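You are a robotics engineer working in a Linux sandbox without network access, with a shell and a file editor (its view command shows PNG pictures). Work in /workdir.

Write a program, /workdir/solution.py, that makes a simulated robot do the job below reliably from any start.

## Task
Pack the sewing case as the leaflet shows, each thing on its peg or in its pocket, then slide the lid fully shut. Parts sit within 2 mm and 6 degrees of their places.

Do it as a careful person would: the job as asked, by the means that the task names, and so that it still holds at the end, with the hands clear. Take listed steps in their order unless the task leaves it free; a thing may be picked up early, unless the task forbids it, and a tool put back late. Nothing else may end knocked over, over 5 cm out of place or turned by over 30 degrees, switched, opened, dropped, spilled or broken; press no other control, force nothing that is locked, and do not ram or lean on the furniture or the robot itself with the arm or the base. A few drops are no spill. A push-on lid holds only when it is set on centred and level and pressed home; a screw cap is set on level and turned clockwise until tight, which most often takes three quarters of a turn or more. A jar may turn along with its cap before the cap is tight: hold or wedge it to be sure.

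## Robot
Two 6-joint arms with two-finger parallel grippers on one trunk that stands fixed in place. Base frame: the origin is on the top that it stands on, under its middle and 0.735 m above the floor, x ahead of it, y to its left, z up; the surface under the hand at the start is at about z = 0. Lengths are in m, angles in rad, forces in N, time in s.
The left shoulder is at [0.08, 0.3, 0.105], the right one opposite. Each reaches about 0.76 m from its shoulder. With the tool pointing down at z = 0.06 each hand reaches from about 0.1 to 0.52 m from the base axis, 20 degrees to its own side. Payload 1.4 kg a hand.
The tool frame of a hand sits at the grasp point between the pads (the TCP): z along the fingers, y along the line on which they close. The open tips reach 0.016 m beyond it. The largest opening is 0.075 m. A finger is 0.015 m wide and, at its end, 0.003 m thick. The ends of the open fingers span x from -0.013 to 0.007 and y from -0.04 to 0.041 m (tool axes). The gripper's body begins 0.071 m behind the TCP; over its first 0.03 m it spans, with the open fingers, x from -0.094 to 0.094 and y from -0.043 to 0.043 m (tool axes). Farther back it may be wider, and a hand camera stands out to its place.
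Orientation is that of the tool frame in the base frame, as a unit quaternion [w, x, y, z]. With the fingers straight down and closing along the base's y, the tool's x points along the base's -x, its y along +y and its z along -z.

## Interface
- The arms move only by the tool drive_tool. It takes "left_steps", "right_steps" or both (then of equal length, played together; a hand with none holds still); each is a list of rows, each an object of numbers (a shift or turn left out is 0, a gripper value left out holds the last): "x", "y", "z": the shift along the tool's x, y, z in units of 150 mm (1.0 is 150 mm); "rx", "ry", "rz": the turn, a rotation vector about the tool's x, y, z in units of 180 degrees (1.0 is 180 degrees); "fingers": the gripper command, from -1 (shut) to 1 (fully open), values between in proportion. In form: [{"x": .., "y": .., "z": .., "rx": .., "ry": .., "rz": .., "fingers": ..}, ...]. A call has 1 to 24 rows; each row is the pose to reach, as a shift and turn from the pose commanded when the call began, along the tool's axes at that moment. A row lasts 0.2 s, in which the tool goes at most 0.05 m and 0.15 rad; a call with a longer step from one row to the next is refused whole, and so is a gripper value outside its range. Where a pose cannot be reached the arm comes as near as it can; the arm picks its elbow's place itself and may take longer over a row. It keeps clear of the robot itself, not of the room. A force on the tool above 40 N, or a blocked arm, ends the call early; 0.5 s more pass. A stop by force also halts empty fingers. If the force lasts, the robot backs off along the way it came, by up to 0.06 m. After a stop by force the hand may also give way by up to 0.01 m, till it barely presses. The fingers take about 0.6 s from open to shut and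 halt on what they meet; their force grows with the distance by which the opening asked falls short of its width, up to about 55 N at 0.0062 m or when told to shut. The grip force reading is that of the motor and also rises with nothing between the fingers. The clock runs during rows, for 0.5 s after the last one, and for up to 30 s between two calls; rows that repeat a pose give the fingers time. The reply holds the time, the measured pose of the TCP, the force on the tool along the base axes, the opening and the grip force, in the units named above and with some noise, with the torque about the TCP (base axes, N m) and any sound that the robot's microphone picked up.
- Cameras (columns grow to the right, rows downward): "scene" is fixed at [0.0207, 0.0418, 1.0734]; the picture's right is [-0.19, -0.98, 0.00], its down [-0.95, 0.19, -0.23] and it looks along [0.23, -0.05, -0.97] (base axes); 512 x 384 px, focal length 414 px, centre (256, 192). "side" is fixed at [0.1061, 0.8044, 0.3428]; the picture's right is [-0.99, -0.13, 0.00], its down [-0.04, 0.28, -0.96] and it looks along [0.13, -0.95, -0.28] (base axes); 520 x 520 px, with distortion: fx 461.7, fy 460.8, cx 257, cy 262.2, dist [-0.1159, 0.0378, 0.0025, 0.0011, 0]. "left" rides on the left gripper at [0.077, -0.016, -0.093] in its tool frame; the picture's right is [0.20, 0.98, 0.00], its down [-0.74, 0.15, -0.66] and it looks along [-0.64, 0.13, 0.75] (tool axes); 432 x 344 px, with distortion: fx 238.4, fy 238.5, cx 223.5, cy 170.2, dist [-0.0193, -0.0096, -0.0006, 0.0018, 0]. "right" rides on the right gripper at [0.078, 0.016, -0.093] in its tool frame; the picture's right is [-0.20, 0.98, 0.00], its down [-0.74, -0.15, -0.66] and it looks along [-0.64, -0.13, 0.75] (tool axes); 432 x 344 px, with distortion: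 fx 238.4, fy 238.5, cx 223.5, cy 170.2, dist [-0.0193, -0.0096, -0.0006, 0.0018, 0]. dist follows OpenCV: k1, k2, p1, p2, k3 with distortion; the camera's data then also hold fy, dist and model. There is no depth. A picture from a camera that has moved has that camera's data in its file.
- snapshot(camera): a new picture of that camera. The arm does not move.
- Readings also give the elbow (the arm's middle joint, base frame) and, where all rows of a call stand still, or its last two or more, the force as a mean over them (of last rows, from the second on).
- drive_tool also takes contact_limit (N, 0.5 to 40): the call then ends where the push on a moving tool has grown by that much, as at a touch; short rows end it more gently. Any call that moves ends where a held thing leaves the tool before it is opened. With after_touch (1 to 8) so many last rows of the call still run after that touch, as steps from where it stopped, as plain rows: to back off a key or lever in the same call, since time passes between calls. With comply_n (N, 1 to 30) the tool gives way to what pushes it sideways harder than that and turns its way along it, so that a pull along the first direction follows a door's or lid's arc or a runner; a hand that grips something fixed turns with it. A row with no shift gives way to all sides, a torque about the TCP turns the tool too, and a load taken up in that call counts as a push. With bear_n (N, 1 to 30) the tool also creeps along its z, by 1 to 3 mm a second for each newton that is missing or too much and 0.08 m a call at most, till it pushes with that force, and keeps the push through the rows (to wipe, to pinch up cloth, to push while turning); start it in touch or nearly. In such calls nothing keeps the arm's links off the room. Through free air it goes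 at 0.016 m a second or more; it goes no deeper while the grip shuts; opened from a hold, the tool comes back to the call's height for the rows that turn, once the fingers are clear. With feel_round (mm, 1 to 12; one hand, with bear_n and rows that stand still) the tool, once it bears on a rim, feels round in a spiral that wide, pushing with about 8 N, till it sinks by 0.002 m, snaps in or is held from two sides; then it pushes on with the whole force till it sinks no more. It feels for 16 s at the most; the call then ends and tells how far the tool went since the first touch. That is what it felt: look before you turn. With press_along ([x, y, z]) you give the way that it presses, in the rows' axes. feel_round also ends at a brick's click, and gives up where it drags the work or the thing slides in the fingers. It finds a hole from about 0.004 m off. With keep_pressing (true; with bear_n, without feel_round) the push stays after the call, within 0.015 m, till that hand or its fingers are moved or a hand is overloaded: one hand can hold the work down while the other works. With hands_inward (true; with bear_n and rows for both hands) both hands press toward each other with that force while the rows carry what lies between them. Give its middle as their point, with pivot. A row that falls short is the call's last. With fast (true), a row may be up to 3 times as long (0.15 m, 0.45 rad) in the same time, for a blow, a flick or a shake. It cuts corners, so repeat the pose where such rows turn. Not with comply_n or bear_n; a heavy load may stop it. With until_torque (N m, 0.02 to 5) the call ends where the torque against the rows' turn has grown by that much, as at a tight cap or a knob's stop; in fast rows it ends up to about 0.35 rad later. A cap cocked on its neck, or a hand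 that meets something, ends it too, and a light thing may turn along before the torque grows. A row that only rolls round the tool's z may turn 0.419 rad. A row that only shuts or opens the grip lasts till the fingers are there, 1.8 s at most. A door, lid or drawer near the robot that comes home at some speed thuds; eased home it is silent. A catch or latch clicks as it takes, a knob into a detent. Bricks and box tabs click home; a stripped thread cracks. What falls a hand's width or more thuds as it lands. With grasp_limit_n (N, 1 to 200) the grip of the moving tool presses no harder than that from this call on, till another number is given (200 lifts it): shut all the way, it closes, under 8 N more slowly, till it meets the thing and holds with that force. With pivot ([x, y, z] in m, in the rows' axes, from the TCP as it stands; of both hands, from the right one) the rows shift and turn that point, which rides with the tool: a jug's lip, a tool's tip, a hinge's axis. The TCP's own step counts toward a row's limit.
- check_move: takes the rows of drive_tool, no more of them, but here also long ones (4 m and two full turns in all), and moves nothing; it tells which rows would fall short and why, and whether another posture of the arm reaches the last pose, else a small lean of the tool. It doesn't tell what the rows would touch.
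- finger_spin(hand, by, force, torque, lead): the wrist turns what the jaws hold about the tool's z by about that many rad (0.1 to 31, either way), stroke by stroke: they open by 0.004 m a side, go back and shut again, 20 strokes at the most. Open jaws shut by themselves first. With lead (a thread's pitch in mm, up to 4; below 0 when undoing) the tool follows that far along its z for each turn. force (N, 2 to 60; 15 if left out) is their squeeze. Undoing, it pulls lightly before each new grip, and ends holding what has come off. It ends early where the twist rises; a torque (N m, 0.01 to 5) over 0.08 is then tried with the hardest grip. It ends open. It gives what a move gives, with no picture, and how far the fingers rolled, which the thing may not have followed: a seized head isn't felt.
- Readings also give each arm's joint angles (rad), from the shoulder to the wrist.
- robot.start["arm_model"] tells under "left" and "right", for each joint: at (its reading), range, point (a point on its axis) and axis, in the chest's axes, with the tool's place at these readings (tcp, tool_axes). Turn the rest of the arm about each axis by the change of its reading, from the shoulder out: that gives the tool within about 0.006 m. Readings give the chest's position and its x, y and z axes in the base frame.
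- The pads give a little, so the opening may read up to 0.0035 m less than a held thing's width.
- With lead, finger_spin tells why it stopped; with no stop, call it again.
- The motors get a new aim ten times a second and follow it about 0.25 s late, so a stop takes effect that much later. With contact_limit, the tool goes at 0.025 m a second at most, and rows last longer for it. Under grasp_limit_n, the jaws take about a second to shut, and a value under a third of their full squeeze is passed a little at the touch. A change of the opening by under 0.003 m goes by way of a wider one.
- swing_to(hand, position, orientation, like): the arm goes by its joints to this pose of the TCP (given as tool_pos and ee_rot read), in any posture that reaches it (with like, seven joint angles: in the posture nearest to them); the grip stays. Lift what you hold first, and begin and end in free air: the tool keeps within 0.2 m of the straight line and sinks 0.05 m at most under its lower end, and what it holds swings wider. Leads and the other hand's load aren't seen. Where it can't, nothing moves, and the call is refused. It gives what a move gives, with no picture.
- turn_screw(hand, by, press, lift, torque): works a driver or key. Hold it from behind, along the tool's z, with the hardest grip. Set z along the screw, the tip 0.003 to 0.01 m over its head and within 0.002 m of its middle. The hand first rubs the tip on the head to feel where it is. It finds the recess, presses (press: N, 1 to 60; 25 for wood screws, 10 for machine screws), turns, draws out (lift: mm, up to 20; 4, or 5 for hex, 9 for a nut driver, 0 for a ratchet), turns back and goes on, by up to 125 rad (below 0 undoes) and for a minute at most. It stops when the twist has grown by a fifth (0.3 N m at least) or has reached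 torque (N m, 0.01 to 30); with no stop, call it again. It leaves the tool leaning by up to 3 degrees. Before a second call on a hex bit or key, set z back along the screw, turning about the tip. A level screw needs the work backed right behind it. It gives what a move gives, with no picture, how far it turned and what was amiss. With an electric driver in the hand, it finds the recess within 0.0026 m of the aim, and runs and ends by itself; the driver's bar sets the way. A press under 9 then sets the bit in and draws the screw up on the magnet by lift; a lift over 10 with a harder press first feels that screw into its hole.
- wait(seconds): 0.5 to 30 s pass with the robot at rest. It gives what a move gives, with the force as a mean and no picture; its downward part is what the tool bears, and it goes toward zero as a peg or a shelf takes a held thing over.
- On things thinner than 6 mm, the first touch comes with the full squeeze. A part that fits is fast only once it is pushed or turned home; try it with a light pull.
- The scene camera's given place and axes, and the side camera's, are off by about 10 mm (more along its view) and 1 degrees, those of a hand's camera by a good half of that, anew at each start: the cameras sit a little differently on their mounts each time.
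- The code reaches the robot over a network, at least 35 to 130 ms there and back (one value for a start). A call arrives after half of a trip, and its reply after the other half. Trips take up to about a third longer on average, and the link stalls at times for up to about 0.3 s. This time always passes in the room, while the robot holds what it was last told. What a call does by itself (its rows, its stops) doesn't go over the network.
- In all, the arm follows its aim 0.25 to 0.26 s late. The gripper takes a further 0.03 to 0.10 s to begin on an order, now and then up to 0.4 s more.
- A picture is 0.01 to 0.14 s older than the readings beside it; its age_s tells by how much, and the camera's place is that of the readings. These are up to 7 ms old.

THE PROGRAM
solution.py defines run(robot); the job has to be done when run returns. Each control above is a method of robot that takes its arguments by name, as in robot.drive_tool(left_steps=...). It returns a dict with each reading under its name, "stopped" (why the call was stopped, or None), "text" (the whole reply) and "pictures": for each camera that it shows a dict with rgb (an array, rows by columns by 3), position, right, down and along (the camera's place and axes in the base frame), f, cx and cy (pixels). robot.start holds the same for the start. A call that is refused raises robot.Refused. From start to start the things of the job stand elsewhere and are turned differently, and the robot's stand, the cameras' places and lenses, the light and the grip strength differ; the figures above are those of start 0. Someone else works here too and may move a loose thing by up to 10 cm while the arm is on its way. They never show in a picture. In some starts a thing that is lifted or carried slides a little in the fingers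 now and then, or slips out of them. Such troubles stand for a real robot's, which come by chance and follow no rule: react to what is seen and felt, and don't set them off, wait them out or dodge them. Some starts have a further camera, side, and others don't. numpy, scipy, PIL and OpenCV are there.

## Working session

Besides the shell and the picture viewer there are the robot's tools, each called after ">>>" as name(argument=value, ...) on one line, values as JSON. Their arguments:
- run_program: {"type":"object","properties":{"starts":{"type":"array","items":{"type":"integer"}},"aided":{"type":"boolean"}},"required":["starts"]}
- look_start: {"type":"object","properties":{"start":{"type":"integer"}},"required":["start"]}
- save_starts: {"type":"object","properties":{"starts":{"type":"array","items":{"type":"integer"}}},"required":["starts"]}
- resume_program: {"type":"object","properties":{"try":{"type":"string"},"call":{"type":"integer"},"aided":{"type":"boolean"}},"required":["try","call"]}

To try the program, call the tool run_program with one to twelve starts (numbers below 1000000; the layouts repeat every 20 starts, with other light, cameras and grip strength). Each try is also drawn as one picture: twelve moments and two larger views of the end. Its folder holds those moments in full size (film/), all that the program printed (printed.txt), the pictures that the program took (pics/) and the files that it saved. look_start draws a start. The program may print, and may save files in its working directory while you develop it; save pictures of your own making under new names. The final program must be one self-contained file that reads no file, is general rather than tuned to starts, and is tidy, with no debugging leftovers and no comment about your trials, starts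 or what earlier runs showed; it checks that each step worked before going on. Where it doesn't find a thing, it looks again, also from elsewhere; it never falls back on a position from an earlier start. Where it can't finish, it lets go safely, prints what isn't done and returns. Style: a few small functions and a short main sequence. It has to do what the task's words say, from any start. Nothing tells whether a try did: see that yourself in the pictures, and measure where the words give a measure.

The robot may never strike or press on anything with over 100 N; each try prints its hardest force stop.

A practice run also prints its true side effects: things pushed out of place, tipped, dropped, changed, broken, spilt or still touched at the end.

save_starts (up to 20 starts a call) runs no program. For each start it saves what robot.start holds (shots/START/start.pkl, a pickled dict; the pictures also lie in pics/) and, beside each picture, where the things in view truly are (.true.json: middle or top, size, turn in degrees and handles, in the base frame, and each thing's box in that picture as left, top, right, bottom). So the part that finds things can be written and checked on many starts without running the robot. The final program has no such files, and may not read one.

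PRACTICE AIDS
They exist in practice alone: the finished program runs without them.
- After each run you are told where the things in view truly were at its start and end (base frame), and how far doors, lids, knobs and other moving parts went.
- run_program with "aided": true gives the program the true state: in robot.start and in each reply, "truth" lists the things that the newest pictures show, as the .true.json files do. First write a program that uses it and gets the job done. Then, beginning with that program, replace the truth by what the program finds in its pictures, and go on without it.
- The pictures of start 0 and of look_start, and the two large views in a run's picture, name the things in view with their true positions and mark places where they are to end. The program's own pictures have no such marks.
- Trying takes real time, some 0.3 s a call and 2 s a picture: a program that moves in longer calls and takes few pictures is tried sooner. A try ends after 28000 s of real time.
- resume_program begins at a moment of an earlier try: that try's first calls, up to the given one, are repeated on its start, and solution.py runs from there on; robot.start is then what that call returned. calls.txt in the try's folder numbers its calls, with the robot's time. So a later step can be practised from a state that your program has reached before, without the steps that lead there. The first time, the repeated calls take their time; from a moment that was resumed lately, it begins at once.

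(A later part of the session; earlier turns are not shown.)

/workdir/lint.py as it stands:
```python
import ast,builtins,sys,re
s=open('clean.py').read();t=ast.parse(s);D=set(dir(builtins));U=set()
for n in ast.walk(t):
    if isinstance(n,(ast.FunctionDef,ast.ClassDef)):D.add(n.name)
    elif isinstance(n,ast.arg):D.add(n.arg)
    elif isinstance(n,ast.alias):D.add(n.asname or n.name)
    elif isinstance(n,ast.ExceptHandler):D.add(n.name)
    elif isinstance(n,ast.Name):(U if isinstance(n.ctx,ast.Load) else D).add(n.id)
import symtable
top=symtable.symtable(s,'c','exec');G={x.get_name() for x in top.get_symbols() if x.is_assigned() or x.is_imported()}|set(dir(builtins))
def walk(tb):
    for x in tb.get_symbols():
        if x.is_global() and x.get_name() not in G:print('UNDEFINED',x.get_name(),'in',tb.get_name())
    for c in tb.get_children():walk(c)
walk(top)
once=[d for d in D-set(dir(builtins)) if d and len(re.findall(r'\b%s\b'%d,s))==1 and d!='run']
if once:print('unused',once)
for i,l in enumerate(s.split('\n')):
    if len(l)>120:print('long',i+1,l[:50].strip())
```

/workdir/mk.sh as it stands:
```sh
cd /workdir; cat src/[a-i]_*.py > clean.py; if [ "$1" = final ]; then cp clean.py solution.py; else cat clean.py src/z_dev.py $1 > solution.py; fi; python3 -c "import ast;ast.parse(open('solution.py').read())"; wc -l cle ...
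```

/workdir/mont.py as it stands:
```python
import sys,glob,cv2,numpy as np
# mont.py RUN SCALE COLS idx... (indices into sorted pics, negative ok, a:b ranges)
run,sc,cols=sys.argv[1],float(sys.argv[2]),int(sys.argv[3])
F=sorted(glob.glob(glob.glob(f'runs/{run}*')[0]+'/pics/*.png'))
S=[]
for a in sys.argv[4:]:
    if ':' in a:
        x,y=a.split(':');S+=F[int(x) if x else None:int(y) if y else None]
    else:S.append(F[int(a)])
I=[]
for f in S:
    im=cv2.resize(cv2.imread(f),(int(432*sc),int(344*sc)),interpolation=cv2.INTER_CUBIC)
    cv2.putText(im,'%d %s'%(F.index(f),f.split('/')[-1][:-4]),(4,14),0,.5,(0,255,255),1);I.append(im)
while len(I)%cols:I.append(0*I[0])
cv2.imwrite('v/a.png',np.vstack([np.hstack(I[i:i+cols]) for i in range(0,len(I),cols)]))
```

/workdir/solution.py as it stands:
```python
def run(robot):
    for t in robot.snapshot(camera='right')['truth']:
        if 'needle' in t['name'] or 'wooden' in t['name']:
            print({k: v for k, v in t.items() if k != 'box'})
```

View /workdir/v/a.png

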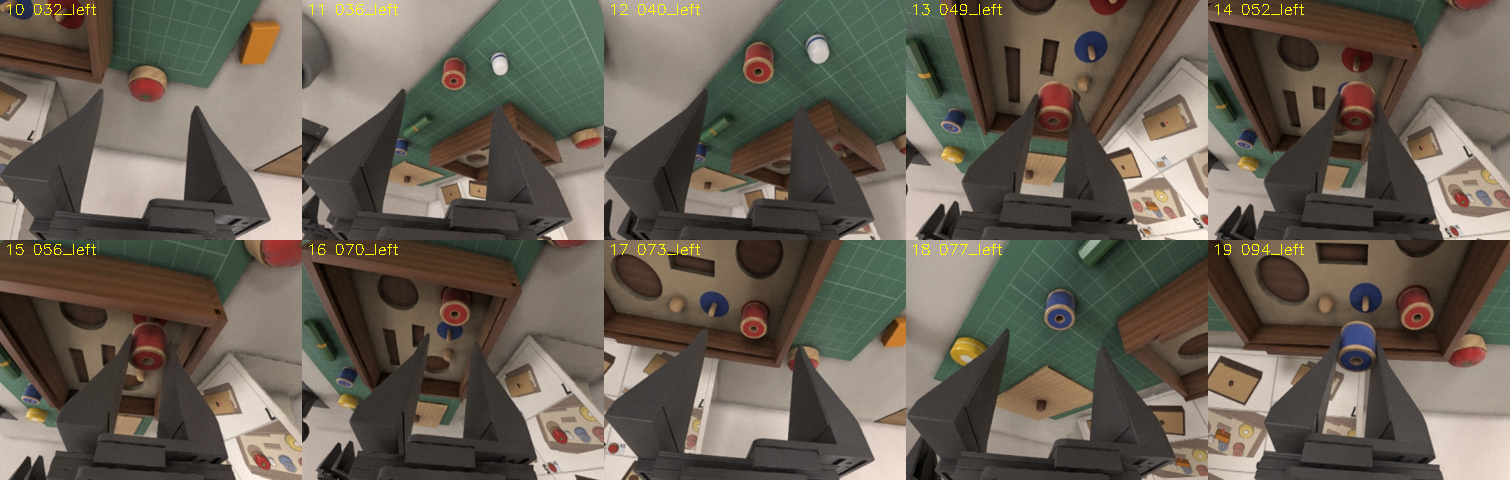

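>>> resume_program(try="037_start218", call=277, aided=true)

```text
start 218: the program ran to its end; ended at 431 s after 1 calls; force stops 0; side effects: none; picture: runs/039_start218/film.png
truly, at the start (base frame, m): wooden sewing case middle [0.385, -0.03, 0.035], turned -90.0 degrees; red cotton reel middle [0.499, 0.307, 0.015], turned -179.0 degrees; blue cotton reel middle [0.222, -0.324, 0.021], turned 155.0 degrees; china thimble middle [0.252, 0.05, 0.018], turned -177.0 degrees; tomato pincushion middle [0.477, 0.233, 0.023], turned -20.0 degrees; round pocket tape middle [0.248, -0.122, 0.017], turned -103.0 degrees; beeswax block middle [0.222, 0.232, 0.02], turned 1.0 degrees; green needle case middle [0.25, -0.02, 0.014], turned -175.0 degrees; sliding lid middle [0.415, -0.288, 0.019], turned -90.0 degrees; sewing case project board middle [0.355, -0.06, 0.003], turned -90.0 degrees; sewing case leaflet middle [0.635, -0.042, 0.133], turned -92.0 degrees
truly, at the end (base frame, m): wooden sewing case middle [0.385, -0.03, 0.035], turned -90.0 degrees; red cotton reel middle [0.421, 0.042, 0.035], turned 107.0 degrees; blue cotton reel middle [0.421, -0.008, 0.035], turned -144.0 degrees; china thimble middle [0.424, -0.05, 0.032], turned 95.0 degrees; tomato pincushion middle [0.408, -0.092, 0.029], turned -83.0 degrees; round pocket tape middle [0.358, 0.034, 0.023], turned -29.0 degrees; beeswax block middle [0.379, -0.03, 0.026], turned -89.0 degrees; green needle case middle [0.339, -0.067, 0.022], turned -161.0 degrees; sliding lid middle [0.415, -0.288, 0.019], turned -90.0 degrees; sewing case project board middle [0.355, -0.06, 0.003], turned -90.0 degrees; sewing case leaflet middle [0.635, -0.042, 0.133], turned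 -92.0 degrees; folded pink t-shirt middle [0.247, 0.745, 0.031], turned -89.0 degrees; folded pink t-shirt middle [0.25, 0.749, 0.01], turned -91.0 degrees
{'name': 'wooden sewing case', 'centre': [0.385, -0.03, 0.035], 'size': [0.23, 0.166, 0.058], 'yaw': -90.0, 'tilt': 0, 'foot_top_z': [0.006, 0.064]}
{'name': 'green needle case', 'centre': [0.339, -0.067, 0.022], 'size': [0.016, 0.016, 0.084], 'yaw': -161.0, 'tilt': 90, 'foot_top_z': [0.014, 0.03]}
```

>>> resume_program(try="038_start223", call=271, aided=true)

```text
start 223: the program ran to its end; ended at 417 s after 1 calls; force stops 0; side effects: none; picture: runs/040_start223/film.png
truly, at the start (base frame, m): wooden sewing case middle [0.385, -0.03, 0.035], turned -90.0 degrees; red cotton reel middle [0.41, 0.378, 0.015], turned 102.0 degrees; blue cotton reel middle [0.198, -0.389, 0.021], turned 9.0 degrees; china thimble middle [0.288, 0.278, 0.018], turned -141.0 degrees; tomato pincushion middle [0.479, 0.284, 0.023], turned -104.0 degrees; round pocket tape middle [0.117, -0.044, 0.011], turned -107.0 degrees; beeswax block middle [0.221, 0.17, 0.02], turned -37.0 degrees; green needle case middle [0.25, -0.02, 0.014], turned -175.0 degrees; sliding lid middle [0.4, -0.312, 0.019], turned 94.0 degrees; sewing case project board middle [0.355, -0.06, 0.003], turned -90.0 degrees; sewing case leaflet middle [0.631, -0.016, 0.133], turned -89.0 degrees; winder project board middle [0.259, -0.06, -0.228], turned -90.0 degrees
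truly, at the end (base frame, m): wooden sewing case middle [0.385, -0.03, 0.035], turned -90.0 degrees; red cotton reel middle [0.421, 0.042, 0.035], turned -5.0 degrees; blue cotton reel middle [0.421, -0.008, 0.035], turned 98.0 degrees; china thimble middle [0.424, -0.05, 0.032], turned 161.0 degrees; tomato pincushion middle [0.407, -0.092, 0.029], turned -177.0 degrees; round pocket tape middle [0.356, 0.034, 0.023], turned -77.0 degrees; beeswax block middle [0.379, -0.03, 0.026], turned -89.0 degrees; green needle case middle [0.339, -0.066, 0.022], turned -160.0 degrees; sliding lid middle [0.4, -0.312, 0.019], turned 94.0 degrees; sewing case project board middle [0.355, -0.06, 0.003], turned -90.0 degrees; sewing case leaflet middle [0.631, -0.016, 0.133], turned -89.0 degrees; winder project board middle [0.259, -0.06, -0.228], turned -90.0 degrees; folded pink t-shirt middle [0.247, 0.745, 0.031], turned -89.0 degrees; folded pink t-shirt middle [0.25, 0.749, 0.01], turned -91.0 degrees
{'name': 'wooden sewing case', 'centre': [0.385, -0.03, 0.035], 'size': [0.23, 0.166, 0.058], 'yaw': -90.0, 'tilt': 0, 'foot_top_z': [0.006, 0.064]}
{'name': 'green needle case', 'centre': [0.339, -0.066, 0.022], 'size': [0.016, 0.016, 0.084], 'yaw': -160.0, 'tilt': 90, 'foot_top_z': [0.014, 0.03]}
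```

>>> resume_program(try="038_start239", call=343, aided=true)

```text
start 239: the program ran to its end; ended at 511 s after 1 calls; force stops 0; side effects: none; picture: runs/041_start239/film.png
truly, at the start (base frame, m): wooden sewing case middle [0.355, -0.032, 0.035], turned -89.0 degrees; red cotton reel middle [0.18, 0.125, 0.021], turned -121.0 degrees; blue cotton reel middle [0.239, -0.115, 0.021], turned 16.0 degrees; china thimble middle [0.212, 0.174, 0.018], turned -177.0 degrees; tomato pincushion middle [0.486, 0.202, 0.022], turned -34.0 degrees; round pocket tape middle [0.197, -0.262, 0.017], turned 114.0 degrees; beeswax block middle [0.399, 0.312, 0.008], turned 20.0 degrees; green needle case middle [0.22, -0.025, 0.014], turned -179.0 degrees; sliding lid middle [0.379, -0.327, 0.019], turned 89.0 degrees; sewing case leaflet middle [0.625, -0.146, 0.133], turned -90.0 degrees; sewing case project board middle [0.326, -0.063, 0.003], turned -89.0 degrees
truly, at the end (base frame, m): wooden sewing case middle [0.379, 0.033, 0.035], turned -88.0 degrees; red cotton reel middle [0.412, 0.106, 0.035], turned -152.0 degrees; blue cotton reel middle [0.414, 0.056, 0.035], turned 67.0 degrees; china thimble middle [0.42, 0.014, 0.032], turned -175.0 degrees; tomato pincushion middle [0.404, -0.029, 0.029], turned -110.0 degrees; round pocket tape middle [0.349, 0.095, 0.023], turned -4.0 degrees; beeswax block middle [0.373, 0.033, 0.026], turned -87.0 degrees; green needle case middle [0.334, -0.004, 0.022], turned -155.0 degrees; sliding lid middle [0.379, -0.327, 0.019], turned 89.0 degrees; sewing case project board middle [0.326, -0.063, 0.003], turned -89.0 degrees; sewing case leaflet middle [0.625, -0.146, 0.133],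 turned -90.0 degrees; folded pink t-shirt middle [0.247, 0.745, 0.031], turned -89.0 degrees; folded pink t-shirt middle [0.25, 0.749, 0.01], turned -91.0 degrees
{'name': 'wooden sewing case', 'centre': [0.379, 0.033, 0.035], 'size': [0.23, 0.166, 0.058], 'yaw': -88.0, 'tilt': 0, 'foot_top_z': [0.006, 0.064]}
{'name': 'green needle case', 'centre': [0.334, -0.004, 0.022], 'size': [0.016, 0.016, 0.084], 'yaw': -155.0, 'tilt': 90, 'foot_top_z': [0.014, 0.03]}
```

```bash
cd /workdir && sh mk.sh final && cmp solution.py runs/038_start239/solution.py && cmp solution.py runs/037_start212/solution.py && echo identical && grep -nE "open\(|pickle|truth|DEV" solution.py
```

```text
1668 clean.py
identical
```

>>> run_program(starts=[253])

```text
start 253: the program ran to its end; ended at 573 s after 369 calls; force stops 0; side effects: none; picture: runs/042_start253/film.png
truly, at the start (base frame, m): wooden sewing case middle [0.372, 0.11, 0.035], turned -87.0 degrees; red cotton reel middle [0.454, 0.406, 0.021], turned -88.0 degrees; blue cotton reel middle [0.185, 0.083, 0.021], turned -103.0 degrees; china thimble middle [0.447, 0.294, 0.018], turned -64.0 degrees; tomato pincushion middle [0.197, 0.352, 0.023], turned 140.0 degrees; round pocket tape middle [0.195, -0.014, 0.017], turned -27.0 degrees; beeswax block middle [0.377, 0.329, 0.02], turned 59.0 degrees; green needle case middle [0.237, 0.113, 0.014], turned -172.0 degrees; sliding lid middle [0.38, -0.244, 0.019], turned -101.0 degrees; sewing case project board middle [0.344, 0.079, 0.003], turned -87.0 degrees; sewing case leaflet middle [0.635, 0.09, 0.133], turned -90.0 degrees
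truly, at the end (base frame, m): wooden sewing case middle [0.352, 0.015, 0.035], turned -88.0 degrees; red cotton reel middle [0.385, 0.089, 0.035], turned 170.0 degrees; blue cotton reel middle [0.387, 0.039, 0.035], turned -59.0 degrees; china thimble middle [0.393, -0.003, 0.032], turned -151.0 degrees; tomato pincushion middle [0.376, -0.046, 0.029], turned -25.0 degrees; round pocket tape middle [0.322, 0.079, 0.023], turned -7.0 degrees; beeswax block middle [0.346, 0.015, 0.026], turned -88.0 degrees; green needle case middle [0.307, -0.022, 0.022], turned 148.0 degrees; sliding lid middle [0.352, 0.012, 0.066], turned -88.0 degrees; sewing case project board middle [0.344, 0.079, 0.003], turned -87.0 degrees
Trying again: the needle case is not over its place
```

```bash
cd /workdir && python3 mont.py 042_start253 0.42 9 8:
```

```text
(no output)
```

View /workdir/v/a.png

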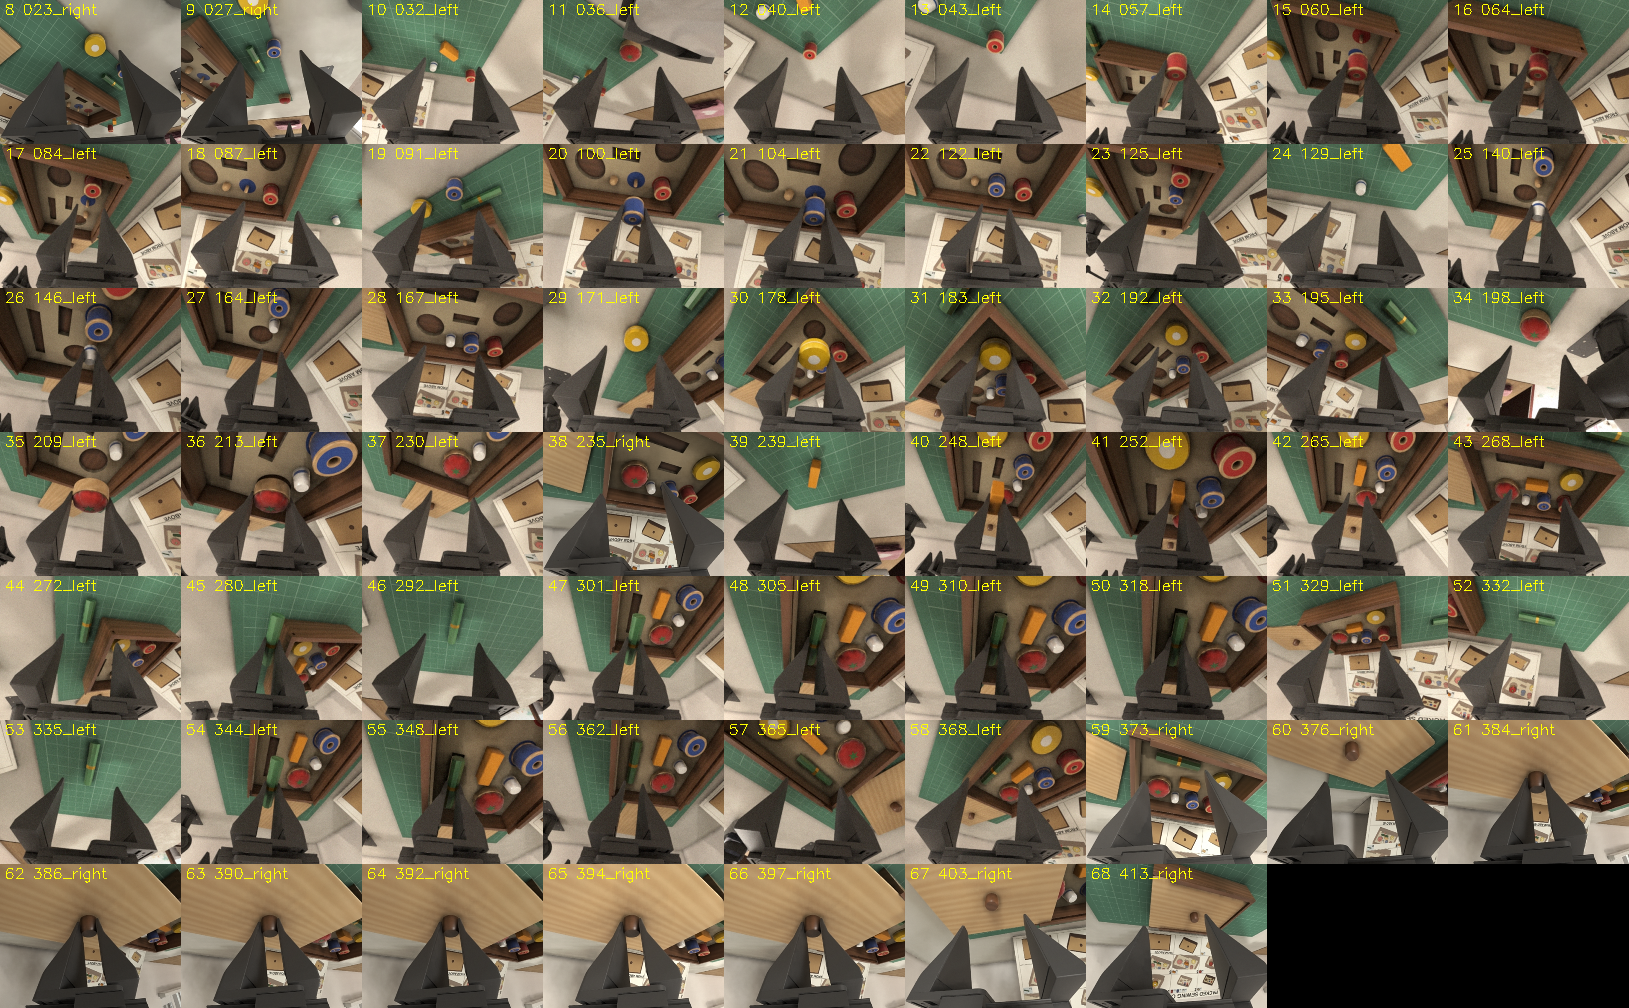

